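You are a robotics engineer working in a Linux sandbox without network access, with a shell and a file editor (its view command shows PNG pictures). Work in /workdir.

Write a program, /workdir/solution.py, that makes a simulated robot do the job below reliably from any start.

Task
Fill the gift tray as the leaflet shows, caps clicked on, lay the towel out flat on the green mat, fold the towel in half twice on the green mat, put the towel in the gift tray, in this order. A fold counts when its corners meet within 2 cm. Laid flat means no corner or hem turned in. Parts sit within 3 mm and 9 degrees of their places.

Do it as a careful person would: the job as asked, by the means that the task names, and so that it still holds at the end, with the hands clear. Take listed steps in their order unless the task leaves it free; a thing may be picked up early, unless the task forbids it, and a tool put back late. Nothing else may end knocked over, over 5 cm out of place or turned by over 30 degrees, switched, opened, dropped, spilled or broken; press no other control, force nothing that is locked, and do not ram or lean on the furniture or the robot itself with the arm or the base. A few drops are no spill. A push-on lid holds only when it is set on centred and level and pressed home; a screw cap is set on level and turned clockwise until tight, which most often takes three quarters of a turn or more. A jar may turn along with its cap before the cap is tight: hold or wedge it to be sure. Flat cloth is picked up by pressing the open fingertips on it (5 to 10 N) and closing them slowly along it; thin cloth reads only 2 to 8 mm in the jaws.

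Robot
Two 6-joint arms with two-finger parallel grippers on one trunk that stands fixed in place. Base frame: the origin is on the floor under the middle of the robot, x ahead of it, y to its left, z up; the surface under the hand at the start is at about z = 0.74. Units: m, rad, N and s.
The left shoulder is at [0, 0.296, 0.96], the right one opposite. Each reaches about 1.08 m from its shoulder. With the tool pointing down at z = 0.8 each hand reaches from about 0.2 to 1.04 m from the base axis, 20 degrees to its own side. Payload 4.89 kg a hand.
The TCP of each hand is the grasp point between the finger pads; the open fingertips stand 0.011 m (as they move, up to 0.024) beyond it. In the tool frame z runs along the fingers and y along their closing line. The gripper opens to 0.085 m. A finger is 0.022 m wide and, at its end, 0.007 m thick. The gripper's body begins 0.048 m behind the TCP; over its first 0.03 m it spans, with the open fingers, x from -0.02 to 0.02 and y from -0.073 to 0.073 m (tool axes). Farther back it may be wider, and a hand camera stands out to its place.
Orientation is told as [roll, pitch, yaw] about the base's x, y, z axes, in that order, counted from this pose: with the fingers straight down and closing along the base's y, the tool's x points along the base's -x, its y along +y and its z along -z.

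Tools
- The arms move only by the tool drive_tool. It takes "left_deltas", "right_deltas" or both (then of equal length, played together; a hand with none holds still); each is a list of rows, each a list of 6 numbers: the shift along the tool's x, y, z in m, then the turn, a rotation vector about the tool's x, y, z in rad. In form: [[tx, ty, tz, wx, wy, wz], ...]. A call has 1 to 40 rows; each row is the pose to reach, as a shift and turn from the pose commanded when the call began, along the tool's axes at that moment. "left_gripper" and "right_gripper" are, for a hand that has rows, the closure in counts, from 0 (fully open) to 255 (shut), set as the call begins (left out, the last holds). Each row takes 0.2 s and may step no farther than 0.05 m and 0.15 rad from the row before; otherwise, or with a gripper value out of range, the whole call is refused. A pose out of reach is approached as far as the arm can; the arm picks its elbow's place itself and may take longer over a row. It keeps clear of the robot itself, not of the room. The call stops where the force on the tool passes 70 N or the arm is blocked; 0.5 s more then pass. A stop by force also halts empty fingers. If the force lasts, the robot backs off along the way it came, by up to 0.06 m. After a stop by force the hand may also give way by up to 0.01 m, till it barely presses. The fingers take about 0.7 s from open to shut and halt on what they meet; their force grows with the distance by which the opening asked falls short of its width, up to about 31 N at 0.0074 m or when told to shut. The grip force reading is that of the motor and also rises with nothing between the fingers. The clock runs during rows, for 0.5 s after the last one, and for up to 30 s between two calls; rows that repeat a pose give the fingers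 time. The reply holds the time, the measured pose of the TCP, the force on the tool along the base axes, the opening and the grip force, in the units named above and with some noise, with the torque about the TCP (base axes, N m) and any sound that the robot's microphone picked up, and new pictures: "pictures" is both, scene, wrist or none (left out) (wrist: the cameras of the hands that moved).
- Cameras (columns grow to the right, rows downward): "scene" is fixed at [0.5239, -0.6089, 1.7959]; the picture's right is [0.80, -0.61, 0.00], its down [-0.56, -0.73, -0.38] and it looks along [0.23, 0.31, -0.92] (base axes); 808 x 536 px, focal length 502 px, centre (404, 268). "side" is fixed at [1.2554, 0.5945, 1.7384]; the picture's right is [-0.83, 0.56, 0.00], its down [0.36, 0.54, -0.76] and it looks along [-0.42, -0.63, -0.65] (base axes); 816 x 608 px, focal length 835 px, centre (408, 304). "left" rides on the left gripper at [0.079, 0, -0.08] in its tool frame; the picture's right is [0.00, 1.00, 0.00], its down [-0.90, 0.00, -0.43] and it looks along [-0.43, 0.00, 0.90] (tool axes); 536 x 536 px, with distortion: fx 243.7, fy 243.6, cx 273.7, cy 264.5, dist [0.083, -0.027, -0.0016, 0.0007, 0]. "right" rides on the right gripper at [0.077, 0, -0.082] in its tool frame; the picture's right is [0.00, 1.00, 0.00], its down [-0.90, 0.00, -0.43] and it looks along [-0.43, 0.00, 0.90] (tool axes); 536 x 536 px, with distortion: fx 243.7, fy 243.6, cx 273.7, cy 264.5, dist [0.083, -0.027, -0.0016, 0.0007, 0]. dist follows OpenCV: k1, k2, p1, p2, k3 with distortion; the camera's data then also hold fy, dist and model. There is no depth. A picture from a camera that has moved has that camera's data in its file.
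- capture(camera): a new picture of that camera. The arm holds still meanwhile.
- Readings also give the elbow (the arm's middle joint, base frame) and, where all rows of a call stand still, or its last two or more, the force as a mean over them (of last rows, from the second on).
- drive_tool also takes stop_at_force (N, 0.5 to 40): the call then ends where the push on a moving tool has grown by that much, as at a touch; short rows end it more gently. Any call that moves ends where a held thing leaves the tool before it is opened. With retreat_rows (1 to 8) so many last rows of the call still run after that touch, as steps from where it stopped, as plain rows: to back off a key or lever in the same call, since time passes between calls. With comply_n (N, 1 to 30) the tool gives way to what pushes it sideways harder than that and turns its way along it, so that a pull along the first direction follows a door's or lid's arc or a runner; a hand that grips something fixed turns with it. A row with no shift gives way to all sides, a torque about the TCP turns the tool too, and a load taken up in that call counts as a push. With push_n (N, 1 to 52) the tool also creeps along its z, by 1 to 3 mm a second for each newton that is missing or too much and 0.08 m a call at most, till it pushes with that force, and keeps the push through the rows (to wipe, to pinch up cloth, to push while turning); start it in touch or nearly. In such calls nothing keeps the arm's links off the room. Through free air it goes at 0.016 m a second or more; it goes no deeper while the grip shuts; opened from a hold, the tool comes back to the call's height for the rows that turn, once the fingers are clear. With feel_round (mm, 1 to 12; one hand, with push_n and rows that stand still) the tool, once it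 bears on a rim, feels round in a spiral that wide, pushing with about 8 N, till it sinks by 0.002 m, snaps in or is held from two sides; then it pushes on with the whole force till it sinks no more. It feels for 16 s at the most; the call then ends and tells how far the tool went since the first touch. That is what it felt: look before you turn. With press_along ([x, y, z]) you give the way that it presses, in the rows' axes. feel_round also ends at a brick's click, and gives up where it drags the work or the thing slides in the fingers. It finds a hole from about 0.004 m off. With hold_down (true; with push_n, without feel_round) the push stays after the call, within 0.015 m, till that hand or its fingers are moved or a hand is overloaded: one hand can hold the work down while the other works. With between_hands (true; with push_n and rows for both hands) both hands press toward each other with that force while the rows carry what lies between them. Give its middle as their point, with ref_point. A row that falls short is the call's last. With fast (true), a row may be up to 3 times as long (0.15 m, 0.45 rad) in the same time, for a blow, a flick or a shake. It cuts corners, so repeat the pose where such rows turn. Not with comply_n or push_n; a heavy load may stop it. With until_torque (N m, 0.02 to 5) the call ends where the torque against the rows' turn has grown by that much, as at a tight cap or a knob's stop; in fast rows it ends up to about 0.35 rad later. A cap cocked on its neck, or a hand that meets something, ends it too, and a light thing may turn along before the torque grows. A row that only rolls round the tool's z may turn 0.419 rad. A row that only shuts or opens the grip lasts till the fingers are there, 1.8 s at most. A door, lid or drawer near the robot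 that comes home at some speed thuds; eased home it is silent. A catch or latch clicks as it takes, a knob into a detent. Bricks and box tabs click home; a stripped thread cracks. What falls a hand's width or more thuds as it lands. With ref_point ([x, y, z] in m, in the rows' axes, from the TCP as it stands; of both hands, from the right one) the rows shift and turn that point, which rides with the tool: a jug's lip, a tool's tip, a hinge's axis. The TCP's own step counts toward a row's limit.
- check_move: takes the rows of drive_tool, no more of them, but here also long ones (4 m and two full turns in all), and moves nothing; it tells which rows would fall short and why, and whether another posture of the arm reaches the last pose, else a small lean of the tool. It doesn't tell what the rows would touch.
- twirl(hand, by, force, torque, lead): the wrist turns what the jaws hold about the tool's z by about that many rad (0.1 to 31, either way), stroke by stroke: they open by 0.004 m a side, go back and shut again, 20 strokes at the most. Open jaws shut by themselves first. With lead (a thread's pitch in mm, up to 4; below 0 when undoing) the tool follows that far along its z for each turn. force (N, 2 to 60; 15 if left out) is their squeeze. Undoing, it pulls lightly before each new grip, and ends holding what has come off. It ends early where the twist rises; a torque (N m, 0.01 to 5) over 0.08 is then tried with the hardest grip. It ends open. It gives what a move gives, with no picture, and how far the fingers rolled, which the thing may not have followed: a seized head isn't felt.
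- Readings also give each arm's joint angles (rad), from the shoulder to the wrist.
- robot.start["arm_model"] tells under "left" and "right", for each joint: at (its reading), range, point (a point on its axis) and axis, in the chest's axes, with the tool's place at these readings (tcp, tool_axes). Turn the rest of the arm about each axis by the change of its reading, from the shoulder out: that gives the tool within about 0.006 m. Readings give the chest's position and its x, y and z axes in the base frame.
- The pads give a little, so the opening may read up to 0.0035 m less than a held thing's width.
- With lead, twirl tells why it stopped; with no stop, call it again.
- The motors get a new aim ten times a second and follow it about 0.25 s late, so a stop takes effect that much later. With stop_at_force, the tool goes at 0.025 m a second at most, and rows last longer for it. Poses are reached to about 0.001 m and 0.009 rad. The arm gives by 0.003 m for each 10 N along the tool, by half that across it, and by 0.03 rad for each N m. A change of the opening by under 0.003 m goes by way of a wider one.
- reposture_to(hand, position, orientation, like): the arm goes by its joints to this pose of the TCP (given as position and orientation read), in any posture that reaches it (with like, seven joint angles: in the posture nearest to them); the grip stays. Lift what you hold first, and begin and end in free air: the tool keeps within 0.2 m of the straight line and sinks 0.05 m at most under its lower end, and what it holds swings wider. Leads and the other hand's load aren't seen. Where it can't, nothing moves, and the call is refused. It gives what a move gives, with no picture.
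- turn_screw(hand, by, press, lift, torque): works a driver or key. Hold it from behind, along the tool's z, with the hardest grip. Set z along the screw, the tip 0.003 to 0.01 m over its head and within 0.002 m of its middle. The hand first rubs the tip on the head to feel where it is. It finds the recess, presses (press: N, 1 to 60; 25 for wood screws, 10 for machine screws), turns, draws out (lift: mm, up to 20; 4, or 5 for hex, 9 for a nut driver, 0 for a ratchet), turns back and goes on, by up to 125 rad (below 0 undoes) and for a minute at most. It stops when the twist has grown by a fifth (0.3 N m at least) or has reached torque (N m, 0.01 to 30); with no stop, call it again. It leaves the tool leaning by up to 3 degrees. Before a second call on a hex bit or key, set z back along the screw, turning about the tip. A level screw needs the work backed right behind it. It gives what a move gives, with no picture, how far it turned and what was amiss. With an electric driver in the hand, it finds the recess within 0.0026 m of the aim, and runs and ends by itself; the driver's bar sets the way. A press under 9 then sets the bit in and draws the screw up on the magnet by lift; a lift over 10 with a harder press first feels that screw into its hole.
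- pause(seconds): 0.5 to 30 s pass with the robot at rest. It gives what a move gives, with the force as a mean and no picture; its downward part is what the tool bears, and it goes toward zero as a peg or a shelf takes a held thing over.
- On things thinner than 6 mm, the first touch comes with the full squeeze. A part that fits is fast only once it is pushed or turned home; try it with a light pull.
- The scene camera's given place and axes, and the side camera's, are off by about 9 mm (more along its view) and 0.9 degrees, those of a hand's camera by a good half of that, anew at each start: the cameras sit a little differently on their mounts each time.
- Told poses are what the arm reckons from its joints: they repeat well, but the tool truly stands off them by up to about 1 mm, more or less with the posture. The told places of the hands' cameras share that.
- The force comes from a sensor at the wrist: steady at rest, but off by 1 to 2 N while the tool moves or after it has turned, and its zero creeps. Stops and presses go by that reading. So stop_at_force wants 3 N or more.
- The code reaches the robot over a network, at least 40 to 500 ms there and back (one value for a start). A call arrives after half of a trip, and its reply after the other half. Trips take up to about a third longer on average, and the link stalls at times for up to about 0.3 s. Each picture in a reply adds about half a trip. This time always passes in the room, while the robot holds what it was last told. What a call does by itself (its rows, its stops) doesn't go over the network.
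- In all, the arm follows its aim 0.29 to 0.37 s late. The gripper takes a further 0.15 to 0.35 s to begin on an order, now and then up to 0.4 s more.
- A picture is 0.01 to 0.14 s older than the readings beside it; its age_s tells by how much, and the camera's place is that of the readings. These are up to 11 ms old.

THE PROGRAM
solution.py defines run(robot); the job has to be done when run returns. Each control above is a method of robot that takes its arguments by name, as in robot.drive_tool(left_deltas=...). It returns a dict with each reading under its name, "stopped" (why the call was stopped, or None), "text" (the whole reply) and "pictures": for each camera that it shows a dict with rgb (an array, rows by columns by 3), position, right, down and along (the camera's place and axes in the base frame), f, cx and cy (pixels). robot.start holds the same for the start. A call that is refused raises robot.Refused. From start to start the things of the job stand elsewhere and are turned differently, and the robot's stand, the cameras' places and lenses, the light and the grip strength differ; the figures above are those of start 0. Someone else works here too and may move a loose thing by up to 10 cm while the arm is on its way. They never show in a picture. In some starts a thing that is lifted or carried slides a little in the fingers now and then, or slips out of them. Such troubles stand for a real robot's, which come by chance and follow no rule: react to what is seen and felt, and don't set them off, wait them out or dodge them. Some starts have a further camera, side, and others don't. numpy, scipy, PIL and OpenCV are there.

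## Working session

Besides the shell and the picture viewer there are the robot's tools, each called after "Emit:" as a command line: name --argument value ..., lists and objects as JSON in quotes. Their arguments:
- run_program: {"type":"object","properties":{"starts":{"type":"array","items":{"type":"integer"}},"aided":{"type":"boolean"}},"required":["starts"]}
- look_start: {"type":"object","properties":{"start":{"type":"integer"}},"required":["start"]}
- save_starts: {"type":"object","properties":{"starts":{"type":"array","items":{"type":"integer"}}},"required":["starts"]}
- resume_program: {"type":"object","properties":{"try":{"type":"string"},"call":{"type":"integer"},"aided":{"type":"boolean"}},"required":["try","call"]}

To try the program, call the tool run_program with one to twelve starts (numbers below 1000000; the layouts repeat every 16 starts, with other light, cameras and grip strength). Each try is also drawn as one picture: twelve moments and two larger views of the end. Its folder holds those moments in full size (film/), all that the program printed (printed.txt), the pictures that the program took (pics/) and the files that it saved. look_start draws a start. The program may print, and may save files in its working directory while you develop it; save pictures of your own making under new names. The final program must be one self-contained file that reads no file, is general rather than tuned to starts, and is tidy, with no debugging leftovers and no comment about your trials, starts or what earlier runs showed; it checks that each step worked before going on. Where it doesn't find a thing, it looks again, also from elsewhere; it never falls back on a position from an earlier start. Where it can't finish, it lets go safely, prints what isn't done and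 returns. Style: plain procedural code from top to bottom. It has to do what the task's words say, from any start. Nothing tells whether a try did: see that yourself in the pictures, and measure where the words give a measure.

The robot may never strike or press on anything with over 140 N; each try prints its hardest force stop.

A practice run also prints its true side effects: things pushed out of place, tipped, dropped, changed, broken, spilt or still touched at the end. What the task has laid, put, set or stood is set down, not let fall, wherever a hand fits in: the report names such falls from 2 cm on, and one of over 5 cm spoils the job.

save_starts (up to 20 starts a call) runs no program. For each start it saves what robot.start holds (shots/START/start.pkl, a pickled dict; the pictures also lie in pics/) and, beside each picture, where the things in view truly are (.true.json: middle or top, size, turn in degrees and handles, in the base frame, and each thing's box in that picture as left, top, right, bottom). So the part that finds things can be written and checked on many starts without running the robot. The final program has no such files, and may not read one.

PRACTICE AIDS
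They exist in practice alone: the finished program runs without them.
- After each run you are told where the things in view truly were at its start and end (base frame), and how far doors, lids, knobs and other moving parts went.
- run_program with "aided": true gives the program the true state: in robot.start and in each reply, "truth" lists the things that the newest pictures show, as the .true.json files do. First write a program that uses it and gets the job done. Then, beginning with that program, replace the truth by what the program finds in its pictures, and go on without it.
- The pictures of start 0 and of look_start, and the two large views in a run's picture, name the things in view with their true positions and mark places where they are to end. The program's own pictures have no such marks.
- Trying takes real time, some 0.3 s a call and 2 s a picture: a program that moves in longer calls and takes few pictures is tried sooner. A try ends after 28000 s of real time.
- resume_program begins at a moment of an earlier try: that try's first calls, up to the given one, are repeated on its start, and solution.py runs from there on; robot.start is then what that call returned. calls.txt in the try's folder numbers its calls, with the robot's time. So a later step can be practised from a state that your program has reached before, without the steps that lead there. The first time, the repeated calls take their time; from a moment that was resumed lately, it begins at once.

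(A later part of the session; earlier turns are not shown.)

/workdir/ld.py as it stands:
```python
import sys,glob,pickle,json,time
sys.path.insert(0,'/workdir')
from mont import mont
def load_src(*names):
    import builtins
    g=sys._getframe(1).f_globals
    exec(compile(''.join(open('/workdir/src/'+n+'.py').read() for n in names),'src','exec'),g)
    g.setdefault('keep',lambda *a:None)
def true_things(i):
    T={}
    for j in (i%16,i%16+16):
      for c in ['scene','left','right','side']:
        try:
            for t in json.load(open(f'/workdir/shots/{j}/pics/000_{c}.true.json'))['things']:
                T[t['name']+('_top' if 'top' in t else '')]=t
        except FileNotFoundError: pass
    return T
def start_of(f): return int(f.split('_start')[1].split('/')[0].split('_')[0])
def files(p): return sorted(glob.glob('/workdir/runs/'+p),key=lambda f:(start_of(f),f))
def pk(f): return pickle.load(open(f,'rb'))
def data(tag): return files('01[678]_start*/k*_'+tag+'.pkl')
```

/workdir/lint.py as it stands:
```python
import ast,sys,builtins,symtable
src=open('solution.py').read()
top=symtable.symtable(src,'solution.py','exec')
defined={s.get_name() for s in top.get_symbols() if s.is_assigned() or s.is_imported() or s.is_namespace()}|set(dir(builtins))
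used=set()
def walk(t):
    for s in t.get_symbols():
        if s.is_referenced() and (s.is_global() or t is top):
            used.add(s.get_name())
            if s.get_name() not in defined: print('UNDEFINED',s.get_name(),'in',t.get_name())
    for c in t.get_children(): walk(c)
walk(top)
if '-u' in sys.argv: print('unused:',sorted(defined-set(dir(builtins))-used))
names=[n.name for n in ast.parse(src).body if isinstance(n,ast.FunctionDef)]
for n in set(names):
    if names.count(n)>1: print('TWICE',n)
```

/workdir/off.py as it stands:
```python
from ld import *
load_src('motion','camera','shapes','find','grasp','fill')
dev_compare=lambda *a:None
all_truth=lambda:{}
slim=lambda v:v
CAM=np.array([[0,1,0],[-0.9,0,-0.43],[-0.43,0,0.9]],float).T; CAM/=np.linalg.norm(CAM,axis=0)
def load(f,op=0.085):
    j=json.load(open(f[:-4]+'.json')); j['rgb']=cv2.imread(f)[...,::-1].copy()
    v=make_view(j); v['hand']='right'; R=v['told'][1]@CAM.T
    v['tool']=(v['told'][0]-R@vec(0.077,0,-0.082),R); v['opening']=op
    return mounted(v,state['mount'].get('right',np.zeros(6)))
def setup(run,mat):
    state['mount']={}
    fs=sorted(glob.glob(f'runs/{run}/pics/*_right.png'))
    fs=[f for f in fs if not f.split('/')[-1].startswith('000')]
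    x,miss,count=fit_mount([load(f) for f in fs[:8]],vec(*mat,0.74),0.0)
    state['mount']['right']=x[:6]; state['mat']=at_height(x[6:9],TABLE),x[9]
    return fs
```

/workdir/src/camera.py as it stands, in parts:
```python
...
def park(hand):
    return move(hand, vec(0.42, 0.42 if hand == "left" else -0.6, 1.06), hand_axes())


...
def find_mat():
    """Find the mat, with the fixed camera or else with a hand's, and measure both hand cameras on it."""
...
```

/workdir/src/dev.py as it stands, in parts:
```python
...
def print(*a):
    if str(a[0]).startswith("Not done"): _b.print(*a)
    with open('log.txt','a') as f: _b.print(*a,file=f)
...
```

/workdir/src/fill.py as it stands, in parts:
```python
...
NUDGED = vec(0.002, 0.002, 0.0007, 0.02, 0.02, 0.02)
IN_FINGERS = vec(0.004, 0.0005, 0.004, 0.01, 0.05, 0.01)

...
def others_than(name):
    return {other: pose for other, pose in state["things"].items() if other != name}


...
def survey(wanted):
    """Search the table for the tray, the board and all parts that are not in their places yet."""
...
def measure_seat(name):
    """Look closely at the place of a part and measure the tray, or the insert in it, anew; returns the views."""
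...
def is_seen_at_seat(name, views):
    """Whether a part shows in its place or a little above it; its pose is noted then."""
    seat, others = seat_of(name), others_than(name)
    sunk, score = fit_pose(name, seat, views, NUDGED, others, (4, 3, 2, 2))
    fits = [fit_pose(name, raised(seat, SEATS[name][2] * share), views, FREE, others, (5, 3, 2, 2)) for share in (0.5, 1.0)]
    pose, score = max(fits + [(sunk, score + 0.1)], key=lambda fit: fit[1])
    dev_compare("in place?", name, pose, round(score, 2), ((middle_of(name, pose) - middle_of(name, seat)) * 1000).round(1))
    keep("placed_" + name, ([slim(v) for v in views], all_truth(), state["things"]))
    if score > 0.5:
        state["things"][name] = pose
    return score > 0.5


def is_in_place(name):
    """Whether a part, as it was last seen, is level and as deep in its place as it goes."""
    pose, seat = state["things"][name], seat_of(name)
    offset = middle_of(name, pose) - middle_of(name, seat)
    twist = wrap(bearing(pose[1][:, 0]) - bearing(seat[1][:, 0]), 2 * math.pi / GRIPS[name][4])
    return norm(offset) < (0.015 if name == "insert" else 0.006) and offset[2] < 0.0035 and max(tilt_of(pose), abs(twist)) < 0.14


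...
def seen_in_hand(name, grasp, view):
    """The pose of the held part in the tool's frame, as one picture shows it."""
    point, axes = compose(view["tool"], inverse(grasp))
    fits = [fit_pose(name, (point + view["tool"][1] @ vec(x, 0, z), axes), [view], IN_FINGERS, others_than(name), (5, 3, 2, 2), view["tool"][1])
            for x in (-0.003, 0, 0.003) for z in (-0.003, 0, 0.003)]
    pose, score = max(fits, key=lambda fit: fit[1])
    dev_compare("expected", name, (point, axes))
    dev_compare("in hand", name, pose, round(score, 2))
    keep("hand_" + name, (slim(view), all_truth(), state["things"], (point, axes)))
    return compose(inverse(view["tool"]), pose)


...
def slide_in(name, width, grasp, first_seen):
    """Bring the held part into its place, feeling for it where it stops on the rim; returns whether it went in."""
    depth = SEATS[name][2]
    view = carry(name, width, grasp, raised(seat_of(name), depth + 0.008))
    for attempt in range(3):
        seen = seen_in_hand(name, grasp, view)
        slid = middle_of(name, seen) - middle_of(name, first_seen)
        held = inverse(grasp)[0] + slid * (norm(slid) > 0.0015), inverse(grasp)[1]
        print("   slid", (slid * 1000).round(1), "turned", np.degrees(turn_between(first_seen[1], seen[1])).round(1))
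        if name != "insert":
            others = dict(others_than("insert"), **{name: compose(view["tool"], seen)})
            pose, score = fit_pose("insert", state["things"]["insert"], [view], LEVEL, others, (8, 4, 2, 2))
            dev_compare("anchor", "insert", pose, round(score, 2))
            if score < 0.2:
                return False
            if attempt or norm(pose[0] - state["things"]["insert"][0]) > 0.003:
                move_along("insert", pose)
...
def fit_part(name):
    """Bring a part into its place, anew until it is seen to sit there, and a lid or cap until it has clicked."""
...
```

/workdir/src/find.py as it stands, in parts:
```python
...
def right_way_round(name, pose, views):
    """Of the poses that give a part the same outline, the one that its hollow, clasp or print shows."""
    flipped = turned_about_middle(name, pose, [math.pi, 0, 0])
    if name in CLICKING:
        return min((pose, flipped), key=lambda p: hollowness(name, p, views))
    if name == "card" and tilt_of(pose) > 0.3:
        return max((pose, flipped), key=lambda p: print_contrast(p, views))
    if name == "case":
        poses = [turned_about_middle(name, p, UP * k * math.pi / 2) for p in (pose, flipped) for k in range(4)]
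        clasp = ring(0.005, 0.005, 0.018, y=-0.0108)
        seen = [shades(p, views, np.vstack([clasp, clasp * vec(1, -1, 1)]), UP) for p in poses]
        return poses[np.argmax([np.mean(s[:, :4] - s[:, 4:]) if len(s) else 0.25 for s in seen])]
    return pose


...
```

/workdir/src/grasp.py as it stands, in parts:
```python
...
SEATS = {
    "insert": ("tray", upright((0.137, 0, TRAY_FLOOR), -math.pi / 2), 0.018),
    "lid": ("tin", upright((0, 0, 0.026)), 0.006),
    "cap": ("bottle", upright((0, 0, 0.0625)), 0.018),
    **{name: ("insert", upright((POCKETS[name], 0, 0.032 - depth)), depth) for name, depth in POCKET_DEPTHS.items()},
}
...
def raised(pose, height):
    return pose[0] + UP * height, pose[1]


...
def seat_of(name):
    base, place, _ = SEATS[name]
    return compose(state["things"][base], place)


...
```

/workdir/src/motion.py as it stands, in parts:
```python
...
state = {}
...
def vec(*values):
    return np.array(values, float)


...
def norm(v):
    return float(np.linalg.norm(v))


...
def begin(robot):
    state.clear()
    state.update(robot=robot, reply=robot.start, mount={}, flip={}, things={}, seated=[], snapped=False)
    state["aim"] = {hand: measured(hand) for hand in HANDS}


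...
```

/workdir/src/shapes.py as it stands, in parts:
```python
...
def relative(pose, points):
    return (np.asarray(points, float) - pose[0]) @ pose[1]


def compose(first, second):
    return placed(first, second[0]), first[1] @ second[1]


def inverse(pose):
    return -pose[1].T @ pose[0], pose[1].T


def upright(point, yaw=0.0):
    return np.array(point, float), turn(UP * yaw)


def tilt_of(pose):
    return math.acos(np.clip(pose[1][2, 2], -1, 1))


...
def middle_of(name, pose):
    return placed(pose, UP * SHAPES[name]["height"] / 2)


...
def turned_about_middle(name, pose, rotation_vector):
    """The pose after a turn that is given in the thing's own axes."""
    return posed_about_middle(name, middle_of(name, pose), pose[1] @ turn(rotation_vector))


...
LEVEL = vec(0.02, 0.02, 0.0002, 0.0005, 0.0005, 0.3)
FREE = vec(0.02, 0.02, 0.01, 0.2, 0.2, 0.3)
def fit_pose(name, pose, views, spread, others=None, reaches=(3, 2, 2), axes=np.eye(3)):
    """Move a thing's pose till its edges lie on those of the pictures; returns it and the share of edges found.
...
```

```bash
cd /workdir && python - <<'EOF'
p='/workdir/src/fill.py'; s=open(p).read()
def rep(a,b):
    global s
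    assert s.count(a)==1,a
    s=s.replace(a,b)
rep('IN_FINGERS = vec(0.004, 0.0005, 0.004, 0.01, 0.05, 0.01)','IN_FINGERS = vec(0.001, 0.0005, 0.004, 0.01, 0.02, 0.01)')
rep('''    """The pose of the held part in the tool's frame, as one picture shows it."""
    point, axes = compose(view["tool"], inverse(grasp))
    fits = [fit_pose(name, (point + view["tool"][1] @ vec(x, 0, z), axes), [view], IN_FINGERS, others_than(name), (5, 3, 2, 2), view["tool"][1])
            for x in (-0.003, 0, 0.003) for z in (-0.003, 0, 0.003)]
    pose, score = max(fits, key=lambda fit: fit[1])
''','''    """The pose of the held part in the tool's frame, as one picture shows it; the card is seen only edge on."""
    (point, axes), tool_axes = compose(view["tool"], inverse(grasp)), view["tool"][1]
    spread = IN_FINGERS * vec(0.3 if name == "card" else 1, 1, 1, 1, 1, 1)
    fits = [fit_pose(name, (point + tool_axes[:, 2] * z, axes), [view], spread, others_than(name), (5, 3, 2, 2), tool_axes)
            for z in np.linspace(-0.003, 0.012, 6)]
    pose, score = max(fits, key=lambda fit: fit[1] - 5 * norm(fit[0][0] - point))
''')
rep('''        held = inverse(grasp)[0] + slid * (norm(slid) > 0.0015), inverse(grasp)[1]
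''','''        has_slid = norm(slid) > 0.003 and (slid[2] > 0 or attempt > 0 and name != "card")
        held = inverse(grasp)[0] + slid * has_slid, inverse(grasp)[1]
''')
rep('''    fits = [fit_pose(name, raised(seat, SEATS[name][2] * share), views, FREE, others, (5, 3, 2, 2)) for share in (0.5, 1.0)]
''','''    starts = [turned_about_middle(name, raised(seat, SEATS[name][2] * share), [tilt, 0, 0])
              for share in (0.5, 1.0) for tilt in (np.linspace(-0.45, 0.45, 7) if name == "card" else [0.0])]
    fits = [fit_pose(name, start, views, FREE, others, (5, 3, 2, 2)) for start in starts]
''')
open(p,'w').write(s)
EOF
cat > t45.py <<'EOF'
from off import *
def judge(tag,views,t=None):
    seat=seat_of('card'); oth=others_than('card')
    sunk,s0=fit_pose('card',seat,views,NUDGED,oth,(4,3,2,2))
    ok=is_seen_at_seat('card',views); p=state['things'].get('card',seat)
    print(tag,'sunk %.2f'%s0,ok,is_in_place('card') if ok else None,(relative(seat,middle_of('card',p))*1000-vec(0,0,26)).round(1),round(math.degrees(tilt_of(p))),t and (t['centre'][2],t['tilt']))
for f in files('05[15]_start*/k*_placed_card.pkl'):
    vs,T,things=pk(f); state['things']=dict(things); judge(f[14:],vs,T.get('gift card'))
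for s,mat,ins in ((51,(0.775,-0.09),(0.911,-0.446,-82)),(48,(0.775,-0.04),(0.928,-0.402,-92)),(49,(0.775,-0.09),(0.923,-0.443,-90)),(50,(0.775,-0.09),(0.923,-0.446,-90)),(52,(0.825,-0.04),(0.971,-0.394,-90)),(53,(0.825,-0.09),(0.972,-0.444,-90)),(54,(0.775,-0.09),(0.924,-0.447,-90)),(55,(0.775,-0.09),(0.919,-0.447,-90)),(56,(0.775,-0.09),(0.923,-0.446,-90)),(57,(0.775,-0.04),(0.923,-0.396,-90)),(58,(0.825,-0.04),(0.971,-0.395,-90)),(59,(0.825,-0.04),(0.973,-0.396,-90))):
    fs=setup('056_start%d'%s,mat)
    left=[int(f.split('/')[-1][:3]) for f in sorted(glob.glob('runs/056_start%d/pics/*_left.png'%s))]
    n=[k for k in left if k>60][0]
    fs=[f for f in fs if int(f.split('/')[-1][:3])<n][-3:-1]
    views=[load(f) for f in fs]
    p,sc=fit_pose('insert',upright((ins[0],ins[1],0.746),math.radians(ins[2])),views,LEVEL,{},(8,4,2,2))
    state['things']={'insert':p,'tray':compose(p,inverse(SEATS['insert'][1]))}
    for nm in ('tin','bottle','lid','cap','case'): state['things'][nm]=seat_of(nm)
    judge('056_%d %.2f'%(s,sc),views)
EOF
timeout 500 python t45.py
```

```text
055_start3/k044_placed_card.pkl sunk 0.75 True True [ 0.1  0.8 -1.5] 0 (0.786, 0)
051_start32/k028_placed_card.pkl sunk 0.79 True True [-0.3  1.2 -1.3] 1 (0.786, 0)
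051_start33/k025_placed_card.pkl sunk 0.83 True True [-0.2  0.8 -1.6] 1 (0.786, 0)
051_start34/k025_placed_card.pkl sunk 0.78 True True [ 0.2  0.7 -1.4] 1 (0.786, 0)
051_start35/k025_placed_card.pkl sunk 0.82 True True [-0.   0.7 -0.7] 1 (0.786, 0)
051_start36/k026_placed_card.pkl sunk 0.69 True True [ 0.4  0.3 -0.8] 0 (0.786, 0)
051_start37/k037_placed_card.pkl sunk 0.70 True True [-0.   0.5 -0.1] 0 (0.786, 0)
055_start37/k055_placed_card.pkl sunk 0.67 True True [ 1.   0.8 -3. ] 1 (0.786, 0)
051_start38/k026_placed_card.pkl sunk 0.82 True True [-0.1  0.9 -0.9] 1 (0.786, 0)
051_start39/k031_placed_card.pkl sunk 0.85 True True [-0.7  1.1 -0.9] 1 (0.786, 0)
051_start40/k028_placed_card.pkl sunk 0.83 True True [-0.5  1.6 -1.4] 2 (0.786, 0)
055_start41/k028_placed_card.pkl sunk 0.79 True True [ 0.5  1.1 -2.6] 1 (0.786, 0)
051_start42/k037_placed_card.pkl sunk 0.71 True True [ 0.   0.1 -0.3] 0 (0.786, 0)
055_start43/k053_placed_card.pkl sunk 0.73 True True [ 0.3  1.  -2.2] 0 (0.786, 0)
055_start44/k028_placed_card.pkl sunk 0.78 True True [-0.3  0.8 -1.5] 0 (0.786, 0)
055_start45/k028_placed_card.pkl sunk 0.79 True True [ 0.7  0.7 -2.4] 0 (0.786, 0)
055_start46/k030_placed_card.pkl sunk 0.73 True True [ 0.7  1.  -2.5] 0 (0.786, 0)
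051_start47/k025_placed_card.pkl sunk 0.84 True True [ 0.2  1.1 -2. ] 1 (0.786, 0)
056_51 0.48 sunk 0.40 True False [-0.3  2.   7.4] 21 None
056_48 0.49 sunk 0.79 True True [ 0.1  0.5 -2.2] 1 None
056_49 0.53 sunk 0.80 True True [ 0.2 -0.  -2.1] 0 None
056_50 0.48 sunk 0.80 True True [ 0.1  0.3 -1.6] 1 None
056_52 0.36 sunk 0.67 True True [-0.1  0.8 -1.3] 0 None
056_53 0.42 sunk 0.74 True True [ 0.4  0.3 -1.4] 0 None
056_54 0.50 sunk 0.84 True True [ 0.1  0.6 -0.8] 0 None
056_55 0.49 sunk 0.78 True True [ 0.3 -0.1 -2.2] 1 None
056_56 0.55 sunk 0.82 True True [-0.3  0.6 -1.3] 0 None
056_57 0.46 sunk 0.74 True True [ 0.   0.2 -1.4] 0 None
056_58 0.44 sunk 0.70 True True [ 0.4  0.9 -1.6] 1 None
056_59 0.44 sunk 0.74 True True [ 0.6  0.9 -2.3] 0 None
```

```bash
cd /workdir && cat > src/e16.py <<'EOF'


def run(robot):
    begin(robot)
    find_mat()
    survey(["tray", "board"])
    things = state["things"]
    things["insert"] = upright((0.911, -0.445, 0.746), math.radians(-82))
    things["tray"] = compose(things["insert"], inverse(SEATS["insert"][1]))
    for name in ("tin", "bottle", "lid", "cap", "case", "card"):
        things[name] = seat_of(name)
    state["seated"] = ["insert", "tin", "bottle", "lid", "cap", "case"]
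    is_seen_at_seat("card", measure_seat("card"))
    print("===== card")
    try:
        fit_part("card")
    except GiveUp as trouble:
        print("Not done", trouble)
    park("right")
EOF
./build.sh motion.py camera.py shapes.py find.py grasp.py fill.py towel.py dev.py e16.py
```

```text
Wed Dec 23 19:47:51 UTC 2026
```

Emit:
resume_program --try "056_start51" --call 160 --aided true

```text
start 51: the program ran to its end; ended at 760 s after 66 calls; force stops 0; side effects: none; picture: runs/057_start51/film.png
truly, at the start (base frame, m): cork insert middle [0.807, -0.712, 0.767], turned -178.0 degrees; mist bottle middle [0.599, -0.689, 0.78], turned -178.0 degrees; balm tin middle [0.794, -0.605, 0.767], turned -1.0 degrees; gift case middle [0.953, -0.647, 0.76], turned 152.0 degrees; gift card middle [0.637, -0.685, 0.777], turned -180.0 degrees; mist cap middle [0.631, -0.764, 0.751], turned 67.0 degrees; balm lid middle [0.771, -0.827, 0.746], turned -163.0 degrees; towel middle [0.765, -0.078, 0.76], its own corners [[0.669, -0.087, 0.769], [0.657, -0.01, 0.743], [0.71, -0.02, 0.754], [0.807, -0.193, 0.744]], 28% lying open; green mat top [0.775, -0.09, 0.74], turned 90.0 degrees; gift tray top [0.753, -0.445, 0.746], turned -90.0 degrees
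truly, at the end (base frame, m): cork insert middle [0.911, -0.445, 0.762], turned -82.0 degrees; mist bottle middle [0.92, -0.506, 0.796], turned 137.0 degrees; balm tin middle [0.913, -0.456, 0.782], turned 15.0 degrees; gift case middle [0.906, -0.405, 0.78], turned -82.0 degrees; gift card middle [0.901, -0.369, 0.786], turned -82.0 degrees; mist cap middle [0.92, -0.506, 0.83], turned 110.0 degrees; balm lid middle [0.913, -0.456, 0.798], turned -157.0 degrees; towel middle [0.765, -0.078, 0.76], its own corners [[0.669, -0.087, 0.769], [0.657, -0.01, 0.743], [0.71, -0.02, 0.754], [0.807, -0.193, 0.744]], 28% lying open; green mat top [0.775, -0.09, 0.74], turned 90.0 degrees; gift tray top [0.744, -0.464, 0.746], turned -83.0 degrees
```

```bash
cd /workdir; python strip.py && python lint.py -u && cp solution.py clean_v2.py; grep -v search runs/057_start51/log.txt | cut -c1-190
```

```text
unused: ['run']
calib left [0.0026 -0.0058 -0.0049 -0.0018 0.0004 -0.0001 0.7748 -0.0889 0.7400 0.0003 0.3500 0.4702] 0.10101132642619334 1207
calib right [-0.0027 -0.0011 -0.0056 0.0011 -0.0056 0.0068 0.7740 -0.0882 0.7394 0.0028 0.3501 0.4704] 0.07181218785794104 1213
   seat insert true [0.911, -0.446, 0.762] y -82.0 t 0 err [-0.2  1.2  0. ] yaw -82.2 tilt 0.0 0.87
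   in place? card true [0.907, -0.37, 0.793] y -81.0 t 25 err [-0.1  1.1 -2.8] yaw -81.1 tilt 24.6 0.74 [6.4 0.6 4.2]
===== card
   seat insert true [0.911, -0.446, 0.762] y -82.0 t 0 err [-0.5  1.2 -0.2] yaw -82.2 tilt 0.0 0.84
   locate card true [0.907, -0.37, 0.793] y -81.0 t 25 err [ 0.2  1.1 -4.3] yaw -82.0 tilt 155.3 0.6
   stopover [-0.  0. -1.]
   plan 1.4 0.003 take [-0.17 -0.01 -0.99] leave [ 0.24 -0.1  -0.97]
   hover card true [0.907, -0.37, 0.793] y -81.0 t 25 err [ 0.2  1.1 -4.3] yaw -82.0 tilt 155.3 0.76
[at card] t=682.8 real=1072 stop= | r [0.9109, -0.3682, 0.8093] o=0.0196 F=[0.7, -0.1, 0.5]  
[shut] t=685.1 real=1078 stop= | r [0.9109, -0.3682, 0.8093] o=0.0024 F=[0.5, -0.5, 0.4]  
   expected card true [0.907, -0.369, 0.793] y -82.0 t 26 err [ 0.4  0.6 -4.3] yaw -82.0 tilt 155.5
   in hand card true [0.907, -0.369, 0.793] y -82.0 t 26 err [ 0.4  0.7 -4.3] yaw -81.9 tilt 155.5 0.71
[carried] t=691.1 real=1089 stop= | r [0.7296, -0.4662, 0.8038] o=0.0024 F=[-1.2, 0.7, 0.1]  
[set down] t=693.4 real=1094 stop=stopped in row 7 (right hand): the force on the tool changed by as much as was asked; the  | r [0.7298, -0.4661, 0.7889] o=0.0024 F=[-0.1, 0.1, 0.4]  
   seat insert true [0.911, -0.445, 0.762] y -82.0 t 0 err [-0.5  0.9 -0.2] yaw -82.2 tilt 0.0 0.9
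   locate card true [0.732, -0.467, 0.772] y -112.0 t 0 err [-1.2  0.7 -0.5] yaw -111.1 tilt 0.0 0.55
   plan 0.2 0.003 take [-0.  0. -1.] leave [ 0.  0. -1.]
   hover card true [0.732, -0.467, 0.772] y -112.0 t 0 err [-1.2  0.7 -0.5] yaw -111.1 tilt 0.0 0.66
[at card] t=732.9 real=1154 stop= | r [0.7306, -0.4657, 0.7993] o=0.0188 F=[0.5, -0.3, -0.1]  
[shut] t=735.2 real=1160 stop= | r [0.7306, -0.4657, 0.7993] o=0.0024 F=[0.7, -0.3, -0.2]  
   expected card true [0.732, -0.467, 0.773] y -111.0 t 1 err [-1.2  1.3 -1.6] yaw -110.9 tilt 0.5
   in hand card true [0.732, -0.467, 0.773] y -111.0 t 1 err [-1.1  1.2 -0.1] yaw -110.9 tilt 0.7 0.65
[carried] t=741.0 real=1174 stop= | r [0.9001, -0.3682, 0.8413] o=0.0024 F=[1.5, -0.4, -0.1]  
   expected card true [0.901, -0.368, 0.814] y -82.0 t 1 err [-0.8 -0.2 -0.6] yaw -82.4 tilt 0.2
   in hand card true [0.901, -0.368, 0.814] y -82.0 t 1 err [-0.7  0.2  1.6] yaw -82.7 tilt 0.4 0.56
   slid [ 0.   0.5 -0.7] turned [-0.1  0.1  0.2]
   anchor insert true [0.911, -0.445, 0.762] y -82.0 t 0 err [-0.3  0.9 -0.1] yaw -82.2 tilt 0.0 0.78
[down 0.0151] t=744.0 real=1181 stop=stopped in row 6 (right hand): the force on the tool changed by as much as was asked; the  | r [0.9001, -0.3686, 0.829] o=0.0024 F=[0.1, -0.5, -0.4]  
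[down -0.0011] t=746.4 real=1186 stop= | r [0.9003, -0.3686, 0.8128] o=0.0024 F=[-0.7, 0.1, 8.5]  
   seat insert true [0.911, -0.445, 0.762] y -82.0 t 0 err [-0.3  1.8 -0.1] yaw -82.3 tilt 0.0 0.85
   in place? card true [0.901, -0.369, 0.786] y -82.0 t 0 err [-0.2  1.2 -1.1] yaw -82.3 tilt 0.4 0.88 [ 0.2  0.  -1.1]
```

```bash
cd /workdir && sed -i 's/    if name == "card" and tilt_of(pose) > 0.3:/    if name == "card" and tilt_of(pose) > 0.7:/' src/find.py && python strip.py && python lint.py -u && diff clean_v2.py solution.py; cp solution.py clean_v2.py
```

```text
unused: ['run']
971c971
<     if name == "card" and tilt_of(pose) > 0.3:
---
>     if name == "card" and tilt_of(pose) > 0.7:
```

Emit:
run_program --starts '[60,61,62,63,64,65,66,67,68,69,70,71]' --aided false

```text
start 60: the program ran to its end; ended at 1074 s after 333 calls; force stops 0; side effects: none; picture: runs/058_start60/film.png
truly, at the start (base frame, m): cork insert middle [0.897, -0.692, 0.767], turned 168.0 degrees; mist bottle middle [0.953, -0.593, 0.791], turned -60.0 degrees; balm tin middle [0.841, -0.773, 0.756], turned -22.0 degrees; gift case middle [0.779, -0.779, 0.749], turned -108.0 degrees; gift card middle [0.637, -0.685, 0.777], turned -180.0 degrees; mist cap middle [0.583, -0.65, 0.751], turned 123.0 degrees; balm lid middle [0.736, -0.646, 0.757], turned 133.0 degrees; towel middle [0.731, -0.05, 0.76], its own corners [[0.658, -0.105, 0.77], [0.605, -0.041, 0.743], [0.653, -0.031, 0.754], [0.817, -0.142, 0.752]], 28% lying open; green mat top [0.775, -0.09, 0.74], turned 90.0 degrees; gift tray top [0.753, -0.445, 0.746], turned -90.0 degrees
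truly, at the end (base frame, m): cork insert middle [0.924, -0.445, 0.762], turned -90.0 degrees; mist bottle middle [0.925, -0.507, 0.796], turned -94.0 degrees; balm tin middle [0.925, -0.457, 0.782], turned -4.0 degrees; gift case middle [0.923, -0.405, 0.78], turned -90.0 degrees; gift card middle [0.923, -0.369, 0.786], turned -90.0 degrees; mist cap middle [0.925, -0.507, 0.83], turned 132.0 degrees; balm lid middle [0.925, -0.457, 0.798], turned 106.0 degrees; towel middle [0.747, -0.45, 0.76], its own corners [[0.644, -0.509, 0.749], [0.642, -0.507, 0.756], [0.642, -0.503, 0.763], [0.65, -0.514, 0.769]], 26% lying open; green mat top [0.775, -0.09, 0.74], turned 90.0 degrees; gift tray top [0.756, -0.444, 0.746], turned -90.0 degrees

start 61: the program ran to its end; ended at 1115 s after 325 calls; force stops 0; side effects: none; picture: runs/058_start61/film.png
truly, at the start (base frame, m): cork insert middle [0.942, -0.686, 0.767], turned 3.0 degrees; mist bottle middle [0.752, -0.677, 0.791], turned -134.0 degrees; balm tin middle [0.804, -0.752, 0.756], turned 9.0 degrees; gift case middle [0.694, -0.602, 0.76], turned -19.0 degrees; gift card middle [0.62, -0.683, 0.777], turned 178.0 degrees; mist cap middle [0.648, -0.77, 0.751], turned -24.0 degrees; balm lid middle [0.781, -0.605, 0.757], turned 81.0 degrees; towel middle [0.787, -0.021, 0.761], its own corners [[0.695, -0.04, 0.772], [0.674, 0.039, 0.743], [0.737, 0.04, 0.749], [0.83, -0.132, 0.749]], 27% lying open; green mat top [0.775, -0.09, 0.74], turned 90.0 degrees; gift tray top [0.753, -0.445, 0.746], turned -90.0 degrees; gift tray middle [0.785, -0.445, 0.752], turned -90.0 degrees; gift board middle [0.769, -0.654, 0.75], turned 178.0 degrees
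truly, at the end (base frame, m): cork insert middle [0.923, -0.443, 0.762], turned -90.0 degrees; mist bottle middle [0.922, -0.505, 0.796], turned -167.0 degrees; balm tin middle [0.923, -0.455, 0.782], turned 85.0 degrees; gift case middle [0.922, -0.404, 0.78], turned -90.0 degrees; gift card middle [0.924, -0.367, 0.786], turned -90.0 degrees; mist cap middle [0.922, -0.505, 0.83], turned -6.0 degrees; balm lid middle [0.923, -0.455, 0.798], turned 9.0 degrees; towel middle [0.749, -0.448, 0.76], its own corners [[0.64, -0.496, 0.761], [0.649, -0.509, 0.768], [0.643, -0.503, 0.749], [0.64, -0.497, 0.755]], 26% lying open; green mat top [0.775, -0.09, 0.74], turned 90.0 degrees; gift tray top [0.753, -0.444, 0.746], turned -90.0 degrees

start 62: the program ran to its end; ended at 1077 s after 307 calls; force stops 0; side effects: none; picture: runs/058_start62/film.png
truly, at the start (base frame, m): cork insert middle [0.824, -0.72, 0.767], turned 36.0 degrees; mist bottle middle [0.662, -0.747, 0.78], turned -76.0 degrees; balm tin middle [1.003, -0.718, 0.767], turned 43.0 degrees; gift case middle [0.885, -0.604, 0.76], turned -33.0 degrees; gift card middle [0.687, -0.685, 0.777], turned -180.0 degrees; mist cap middle [0.749, -0.588, 0.762], turned -127.0 degrees; balm lid middle [0.64, -0.607, 0.746], turned -93.0 degrees; towel middle [0.786, -0.083, 0.761], its own corners [[0.685, -0.064, 0.763], [0.703, 0.014, 0.743], [0.753, -0.01, 0.753], [0.781, -0.212, 0.748]], 27% lying open; gift tray top [0.803, -0.445, 0.746], turned -90.0 degrees
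truly, at the end (base frame, m): cork insert middle [0.973, -0.446, 0.762], turned -90.0 degrees; mist bottle middle [0.974, -0.508, 0.796], turned -114.0 degrees; balm tin middle [0.974, -0.457, 0.782], turned 43.0 degrees; gift case middle [0.974, -0.405, 0.78], turned -90.0 degrees; gift card middle [0.973, -0.37, 0.786], turned -91.0 degrees; mist cap middle [0.974, -0.508, 0.83], turned -135.0 degrees; balm lid middle [0.974, -0.457, 0.798], turned -129.0 degrees; towel middle [0.797, -0.449, 0.759], its own corners [[0.69, -0.511, 0.761], [0.702, -0.517, 0.772], [0.696, -0.506, 0.749], [0.691, -0.506, 0.755]], 27% lying open; green mat top [0.825, -0.09, 0.74], turned 90.0 degrees; gift tray top [0.806, -0.443, 0.746], turned -90.0 degrees

start 63: the program ran to its end; ended at 910 s after 272 calls; force stops 0; side effects: none; picture: runs/058_start63/film.png
truly, at the start (base frame, m): cork insert middle [0.853, -0.739, 0.766], turned 128.0 degrees; mist bottle middle [0.719, -0.77, 0.78], turned 57.0 degrees; balm tin middle [0.594, -0.75, 0.756], turned -97.0 degrees; gift case middle [0.794, -0.595, 0.76], turned -93.0 degrees; gift card middle [0.637, -0.685, 0.777], turned -180.0 degrees; mist cap middle [0.583, -0.609, 0.753], turned 101.0 degrees; balm lid middle [0.732, -0.622, 0.757], turned -115.0 degrees; towel middle [0.818, -0.09, 0.759], its own corners [[0.726, -0.09, 0.772], [0.72, -0.01, 0.743], [0.774, -0.032, 0.757], [0.823, -0.211, 0.754]], 28% lying open; green mat top [0.775, -0.09, 0.74], turned 90.0 degrees; gift tray top [0.753, -0.445, 0.746], turned -90.0 degrees
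truly, at the end (base frame, m): cork insert middle [0.921, -0.444, 0.762], turned -91.0 degrees; mist bottle middle [0.92, -0.507, 0.796], turned 34.0 degrees; balm tin middle [0.921, -0.457, 0.782], turned -30.0 degrees; gift case middle [0.922, -0.404, 0.78], turned -91.0 degrees; gift card middle [0.922, -0.369, 0.786], turned -91.0 degrees; mist cap middle [0.92, -0.507, 0.83], turned 14.0 degrees; balm lid middle [0.921, -0.457, 0.798], turned -129.0 degrees; towel middle [0.746, -0.446, 0.759], its own corners [[0.636, -0.498, 0.762], [0.647, -0.506, 0.77], [0.64, -0.5, 0.749], [0.637, -0.499, 0.756]], 27% lying open; green mat top [0.775, -0.09, 0.74], turned 90.0 degrees; gift tray top [0.753, -0.445, 0.746], turned -90.0 degrees

start 64: the program ran to its end; ended at 909 s after 255 calls; force stops 0; side effects: none; picture: runs/058_start64/film.png
truly, at the start (base frame, m): cork insert middle [0.847, -0.646, 0.767], turned 107.0 degrees; mist bottle middle [0.756, -0.546, 0.791], turned 159.0 degrees; balm tin middle [0.651, -0.702, 0.756], turned 46.0 degrees; gift case middle [1.01, -0.596, 0.749], turned -92.0 degrees; gift card middle [0.654, -0.639, 0.777], turned -176.0 degrees; mist cap middle [0.584, -0.561, 0.751], turned -78.0 degrees; balm lid middle [0.684, -0.562, 0.757], turned 59.0 degrees; towel middle [0.761, -0.026, 0.76], its own corners [[0.688, -0.082, 0.77], [0.635, -0.018, 0.743], [0.684, -0.01, 0.757], [0.85, -0.112, 0.75]], 28% lying open; green mat top [0.775, -0.04, 0.74], turned 90.0 degrees; gift tray top [0.753, -0.395, 0.746], turned -90.0 degrees; gift tray middle [0.785, -0.395, 0.752], turned -90.0 degrees
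truly, at the end (base frame, m): cork insert middle [0.923, -0.394, 0.762], turned -90.0 degrees; mist bottle middle [0.924, -0.456, 0.796], turned 118.0 degrees; balm tin middle [0.924, -0.406, 0.782], turned 123.0 degrees; gift case middle [0.923, -0.353, 0.78], turned -90.0 degrees; gift card middle [0.924, -0.317, 0.786], turned -90.0 degrees; mist cap middle [0.924, -0.456, 0.83], turned -71.0 degrees; balm lid middle [0.924, -0.406, 0.798], turned 72.0 degrees; towel middle [0.752, -0.397, 0.76], its own corners [[0.646, -0.451, 0.763], [0.656, -0.453, 0.772], [0.648, -0.457, 0.749], [0.642, -0.452, 0.757]], 27% lying open; green mat top [0.775, -0.04, 0.74], turned 90.0 degrees; gift tray top [0.754, -0.395, 0.746], turned -90.0 degrees

start 65: the program ran to its end; ended at 968 s after 289 calls; force stops 0; side effects: none; picture: runs/058_start65/film.png
truly, at the start (base frame, m): cork insert middle [0.854, -0.766, 0.764], turned 122.0 degrees; mist bottle middle [0.686, -0.744, 0.78], turned -60.0 degrees; balm tin middle [0.899, -0.581, 0.767], turned 97.0 degrees; gift case middle [0.995, -0.568, 0.749], turned -15.0 degrees; gift card middle [0.637, -0.685, 0.777], turned -180.0 degrees; mist cap middle [0.591, -0.591, 0.751], turned -101.0 degrees; balm lid middle [0.83, -0.616, 0.757], turned -142.0 degrees; towel middle [0.741, -0.078, 0.76], its own corners [[0.652, -0.103, 0.772], [0.629, -0.022, 0.743], [0.679, -0.021, 0.751], [0.788, -0.197, 0.755]], 28% lying open; green mat top [0.775, -0.09, 0.74], turned 90.0 degrees; gift tray top [0.753, -0.445, 0.746], turned -90.0 degrees
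truly, at the end (base frame, m): cork insert middle [0.923, -0.447, 0.762], turned -90.0 degrees; mist bottle middle [0.923, -0.51, 0.796], turned -87.0 degrees; balm tin middle [0.923, -0.46, 0.782], turned 154.0 degrees; gift case middle [0.925, -0.408, 0.783], turned -91.0 degrees; gift card middle [0.924, -0.371, 0.786], turned -91.0 degrees; mist cap middle [0.923, -0.51, 0.83], turned -112.0 degrees; balm lid middle [0.923, -0.46, 0.798], turned -174.0 degrees; towel middle [0.746, -0.448, 0.76], its own corners [[0.642, -0.505, 0.761], [0.651, -0.514, 0.766], [0.646, -0.511, 0.749], [0.643, -0.508, 0.755]], 25% lying open; green mat top [0.775, -0.09, 0.74], turned 90.0 degrees; gift tray top [0.753, -0.445, 0.746], turned -90.0 degrees

start 66: the program ran to its end; ended at 802 s after 244 calls; force stops 0; side effects: none; picture: runs/058_start66/film.png
truly, at the start (base frame, m): cork insert middle [0.85, -0.686, 0.767], turned -180.0 degrees; mist bottle middle [0.678, -0.644, 0.791], turned -76.0 degrees; balm tin middle [0.79, -0.623, 0.767], turned 26.0 degrees; gift case middle [0.97, -0.621, 0.755], turned 176.0 degrees; gift card middle [0.637, -0.685, 0.777], turned -180.0 degrees; mist cap middle [0.613, -0.74, 0.751], turned 151.0 degrees; balm lid middle [0.728, -0.783, 0.746], turned 163.0 degrees; towel middle [0.742, -0.054, 0.761], its own corners [[0.653, -0.069, 0.771], [0.639, 0.015, 0.743], [0.703, 0.036, 0.782], [0.768, -0.171, 0.752]], 26% lying open; green mat top [0.775, -0.09, 0.74], turned 90.0 degrees; gift tray top [0.753, -0.445, 0.746], turned -90.0 degrees
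truly, at the end (base frame, m): cork insert middle [0.921, -0.444, 0.762], turned -91.0 degrees; mist bottle middle [0.92, -0.505, 0.796], turned -110.0 degrees; balm tin middle [0.922, -0.456, 0.782], turned 38.0 degrees; gift case middle [0.922, -0.404, 0.78], turned -91.0 degrees; gift card middle [0.923, -0.368, 0.786], turned -91.0 degrees; mist cap middle [0.92, -0.505, 0.83], turned -118.0 degrees; balm lid middle [0.922, -0.456, 0.798], turned 158.0 degrees; towel middle [0.746, -0.445, 0.76], its own corners [[0.639, -0.505, 0.76], [0.648, -0.51, 0.767], [0.643, -0.499, 0.749], [0.644, -0.507, 0.754]], 26% lying open; green mat top [0.775, -0.09, 0.74], turned 90.0 degrees; gift tray top [0.753, -0.445, 0.746], turned -90.0 degrees

start 67: the program ran to its end; ended at 1033 s after 330 calls; force stops 0; side effects: none; picture: runs/058_start67/film.png
truly, at the start (base frame, m): cork insert middle [0.807, -0.712, 0.767], turned -178.0 degrees; mist bottle middle [0.599, -0.689, 0.78], turned -178.0 degrees; balm tin middle [0.794, -0.605, 0.767], turned -1.0 degrees; gift case middle [0.953, -0.647, 0.76], turned 152.0 degrees; gift card middle [0.637, -0.685, 0.777], turned -180.0 degrees; mist cap middle [0.631, -0.764, 0.751], turned 67.0 degrees; balm lid middle [0.771, -0.827, 0.746], turned -163.0 degrees; towel middle [0.765, -0.078, 0.76], its own corners [[0.669, -0.087, 0.769], [0.657, -0.01, 0.743], [0.71, -0.02, 0.754], [0.807, -0.193, 0.744]], 28% lying open; green mat top [0.775, -0.09, 0.74], turned 90.0 degrees; gift tray top [0.753, -0.445, 0.746], turned -90.0 degrees
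truly, at the end (base frame, m): cork insert middle [0.92, -0.446, 0.762], turned -90.0 degrees; mist bottle middle [0.92, -0.509, 0.796], turned 139.0 degrees; balm tin middle [0.921, -0.459, 0.782], turned 15.0 degrees; gift case middle [0.92, -0.406, 0.78], turned -90.0 degrees; gift card middle [0.92, -0.37, 0.786], turned -90.0 degrees; mist cap middle [0.92, -0.509, 0.83], turned 97.0 degrees; balm lid middle [0.921, -0.459, 0.798], turned -161.0 degrees; towel middle [0.746, -0.449, 0.76], its own corners [[0.638, -0.501, 0.761], [0.65, -0.512, 0.771], [0.644, -0.505, 0.749], [0.639, -0.504, 0.756]], 26% lying open; green mat top [0.775, -0.09, 0.74], turned 90.0 degrees; gift tray top [0.753, -0.445, 0.746], turned -90.0 degrees

start 68: the program ran to its end; ended at 983 s after 293 calls; force stops 0; side effects: none; picture: runs/058_start68/film.png
truly, at the start (base frame, m): cork insert middle [0.773, -0.73, 0.756], turned -167.0 degrees; mist bottle middle [1.022, -0.528, 0.78], turned 139.0 degrees; balm tin middle [1.025, -0.635, 0.756], turned 166.0 degrees; gift case middle [0.95, -0.643, 0.76], turned 103.0 degrees; gift card middle [0.687, -0.635, 0.777], turned -180.0 degrees; mist cap middle [0.633, -0.587, 0.753], turned -98.0 degrees; balm lid middle [0.82, -0.616, 0.757], turned 121.0 degrees; towel middle [0.832, 0.036, 0.761], its own corners [[0.734, -0.079, 0.744], [0.711, 0.072, 0.743], [0.769, 0.104, 0.781], [0.9, -0.063, 0.743]], 29% lying open; green mat top [0.825, -0.04, 0.74], turned 90.0 degrees; gift tray top [0.803, -0.395, 0.746], turned -90.0 degrees; gift board middle [0.835, -0.6, 0.75], turned -180.0 degrees
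truly, at the end (base frame, m): cork insert middle [0.972, -0.395, 0.762], turned -90.0 degrees; mist bottle middle [0.973, -0.456, 0.796], turned 104.0 degrees; balm tin middle [0.972, -0.406, 0.782], turned 153.0 degrees; gift case middle [0.972, -0.355, 0.78], turned -90.0 degrees; gift card middle [0.972, -0.318, 0.786], turned -90.0 degrees; mist cap middle [0.973, -0.456, 0.83], turned -163.0 degrees; balm lid middle [0.972, -0.406, 0.798], turned 101.0 degrees; towel middle [0.795, -0.397, 0.76], its own corners [[0.692, -0.454, 0.749], [0.693, -0.455, 0.755], [0.687, -0.456, 0.761], [0.701, -0.463, 0.768]], 26% lying open; green mat top [0.825, -0.04, 0.74], turned 90.0 degrees; gift tray top [0.803, -0.395, 0.746], turned -90.0 degrees

start 69: the program ran to its end; ended at 678 s after 190 calls; force stops 0; side effects: none; picture: runs/058_start69/film.png
truly, at the start (base frame, m): cork insert middle [0.9, -0.686, 0.767], turned -180.0 degrees; mist bottle middle [0.725, -0.69, 0.791], turned -33.0 degrees; balm tin middle [0.855, -0.754, 0.756], turned 28.0 degrees; gift case middle [1.038, -0.652, 0.749], turned 125.0 degrees; gift card middle [0.687, -0.685, 0.777], turned -180.0 degrees; mist cap middle [0.772, -0.621, 0.762], turned -159.0 degrees; balm lid middle [0.833, -0.587, 0.757], turned 171.0 degrees; towel middle [0.845, -0.15, 0.761], its own corners [[0.759, -0.184, 0.771], [0.726, -0.11, 0.743], [0.779, -0.092, 0.772], [0.89, -0.255, 0.751]], 27% lying open; green mat top [0.825, -0.09, 0.74], turned 90.0 degrees; gift tray top [0.803, -0.445, 0.746], turned -90.0 degrees
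truly, at the end (base frame, m): cork insert middle [0.974, -0.446, 0.762], turned -90.0 degrees; mist bottle middle [0.725, -0.69, 0.791], turned -33.0 degrees; balm tin middle [0.975, -0.457, 0.782], turned 88.0 degrees; gift case middle [1.038, -0.652, 0.749], turned 125.0 degrees; gift card middle [0.687, -0.685, 0.777], turned -180.0 degrees; mist cap middle [0.772, -0.621, 0.762], turned -159.0 degrees; balm lid middle [0.833, -0.587, 0.757], turned 171.0 degrees; towel middle [0.845, -0.15, 0.761], its own corners [[0.759, -0.184, 0.771], [0.726, -0.11, 0.743], [0.779, -0.092, 0.772], [0.89, -0.255, 0.751]], 27% lying open; green mat top [0.825, -0.09, 0.74], turned 90.0 degrees; gift tray top [0.805, -0.444, 0.746], turned -90.0 degrees
Not done (the bottle does not sit in its place): the bottle is not in its place, the lid is not in its place, the cap is not in its place, the case is not in its place, the card is not in its place, the towel is not folded in the tray.

start 70: the program ran to its end; ended at 1268 s after 360 calls; force stops 0; side effects: none; picture: runs/058_start70/film.png
truly, at the start (base frame, m): cork insert middle [0.85, -0.686, 0.767], turned -180.0 degrees; mist bottle middle [0.716, -0.767, 0.78], turned -76.0 degrees; balm tin middle [0.895, -0.754, 0.756], turned 126.0 degrees; gift case middle [0.643, -0.621, 0.76], turned -21.0 degrees; gift card middle [0.637, -0.685, 0.777], turned -180.0 degrees; mist cap middle [0.992, -0.598, 0.751], turned 141.0 degrees; balm lid middle [0.686, -0.719, 0.757], turned 84.0 degrees; towel middle [0.752, -0.051, 0.761], its own corners [[0.66, -0.083, 0.77], [0.633, -0.006, 0.743], [0.69, 0.033, 0.766], [0.804, -0.162, 0.752]], 27% lying open; green mat top [0.775, -0.09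, 0.74], turned 90.0 degrees; gift tray top [0.753, -0.445, 0.746], turned -90.0 degrees
truly, at the end (base frame, m): cork insert middle [0.927, -0.409, 0.762], turned -87.0 degrees; mist bottle middle [0.93, -0.471, 0.796], turned -73.0 degrees; balm tin middle [0.928, -0.421, 0.782], turned -153.0 degrees; gift case middle [0.925, -0.369, 0.78], turned -88.0 degrees; gift card middle [0.923, -0.332, 0.786], turned -87.0 degrees; mist cap middle [0.93, -0.471, 0.83], turned 131.0 degrees; balm lid middle [0.928, -0.421, 0.798], turned 75.0 degrees; towel middle [0.746, -0.422, 0.76], its own corners [[0.641, -0.477, 0.761], [0.651, -0.486, 0.768], [0.644, -0.483, 0.749], [0.641, -0.481, 0.755]], 25% lying open; green mat top [0.775, -0.09, 0.74], turned 90.0 degrees; gift tray top [0.759, -0.418, 0.746], turned -86.0 degrees

start 71: the program ran to its end; ended at 1630 s after 460 calls; force stops 0; side effects: none; picture: runs/058_start71/film.png
truly, at the start (base frame, m): cork insert middle [0.895, -0.677, 0.767], turned -1.0 degrees; mist bottle middle [0.594, -0.63, 0.78], turned -131.0 degrees; balm tin middle [0.59, -0.694, 0.756], turned -3.0 degrees; gift case middle [0.827, -0.753, 0.749], turned -89.0 degrees; gift card middle [0.637, -0.685, 0.777], turned -180.0 degrees; mist cap middle [0.924, -0.588, 0.762], turned -155.0 degrees; balm lid middle [0.754, -0.78, 0.746], turned 58.0 degrees; towel middle [0.804, -0.105, 0.76], its own corners [[0.706, -0.102, 0.77], [0.714, -0.018, 0.743], [0.761, -0.036, 0.752], [0.811, -0.228, 0.75]], 27% lying open; green mat top [0.775, -0.09, 0.74], turned 90.0 degrees; gift tray top [0.753, -0.445, 0.746], turned -90.0 degrees
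truly, at the end (base frame, m): cork insert middle [0.921, -0.443, 0.762], turned -90.0 degrees; mist bottle middle [0.921, -0.505, 0.796], turned -154.0 degrees; balm tin middle [0.921, -0.455, 0.782], turned 121.0 degrees; gift case middle [0.921, -0.404, 0.78], turned -90.0 degrees; gift card middle [0.921, -0.368, 0.786], turned -90.0 degrees; mist cap middle [0.921, -0.505, 0.83], turned -140.0 degrees; balm lid middle [0.921, -0.455, 0.798], turned -96.0 degrees; towel middle [0.75, -0.445, 0.761], its own corners [[0.649, -0.505, 0.76], [0.654, -0.507, 0.768], [0.649, -0.508, 0.749], [0.661, -0.508, 0.755]], 26% lying open; green mat top [0.775, -0.09, 0.74], turned 90.0 degrees; gift tray top [0.754, -0.445, 0.746], turned -90.0 degrees
```

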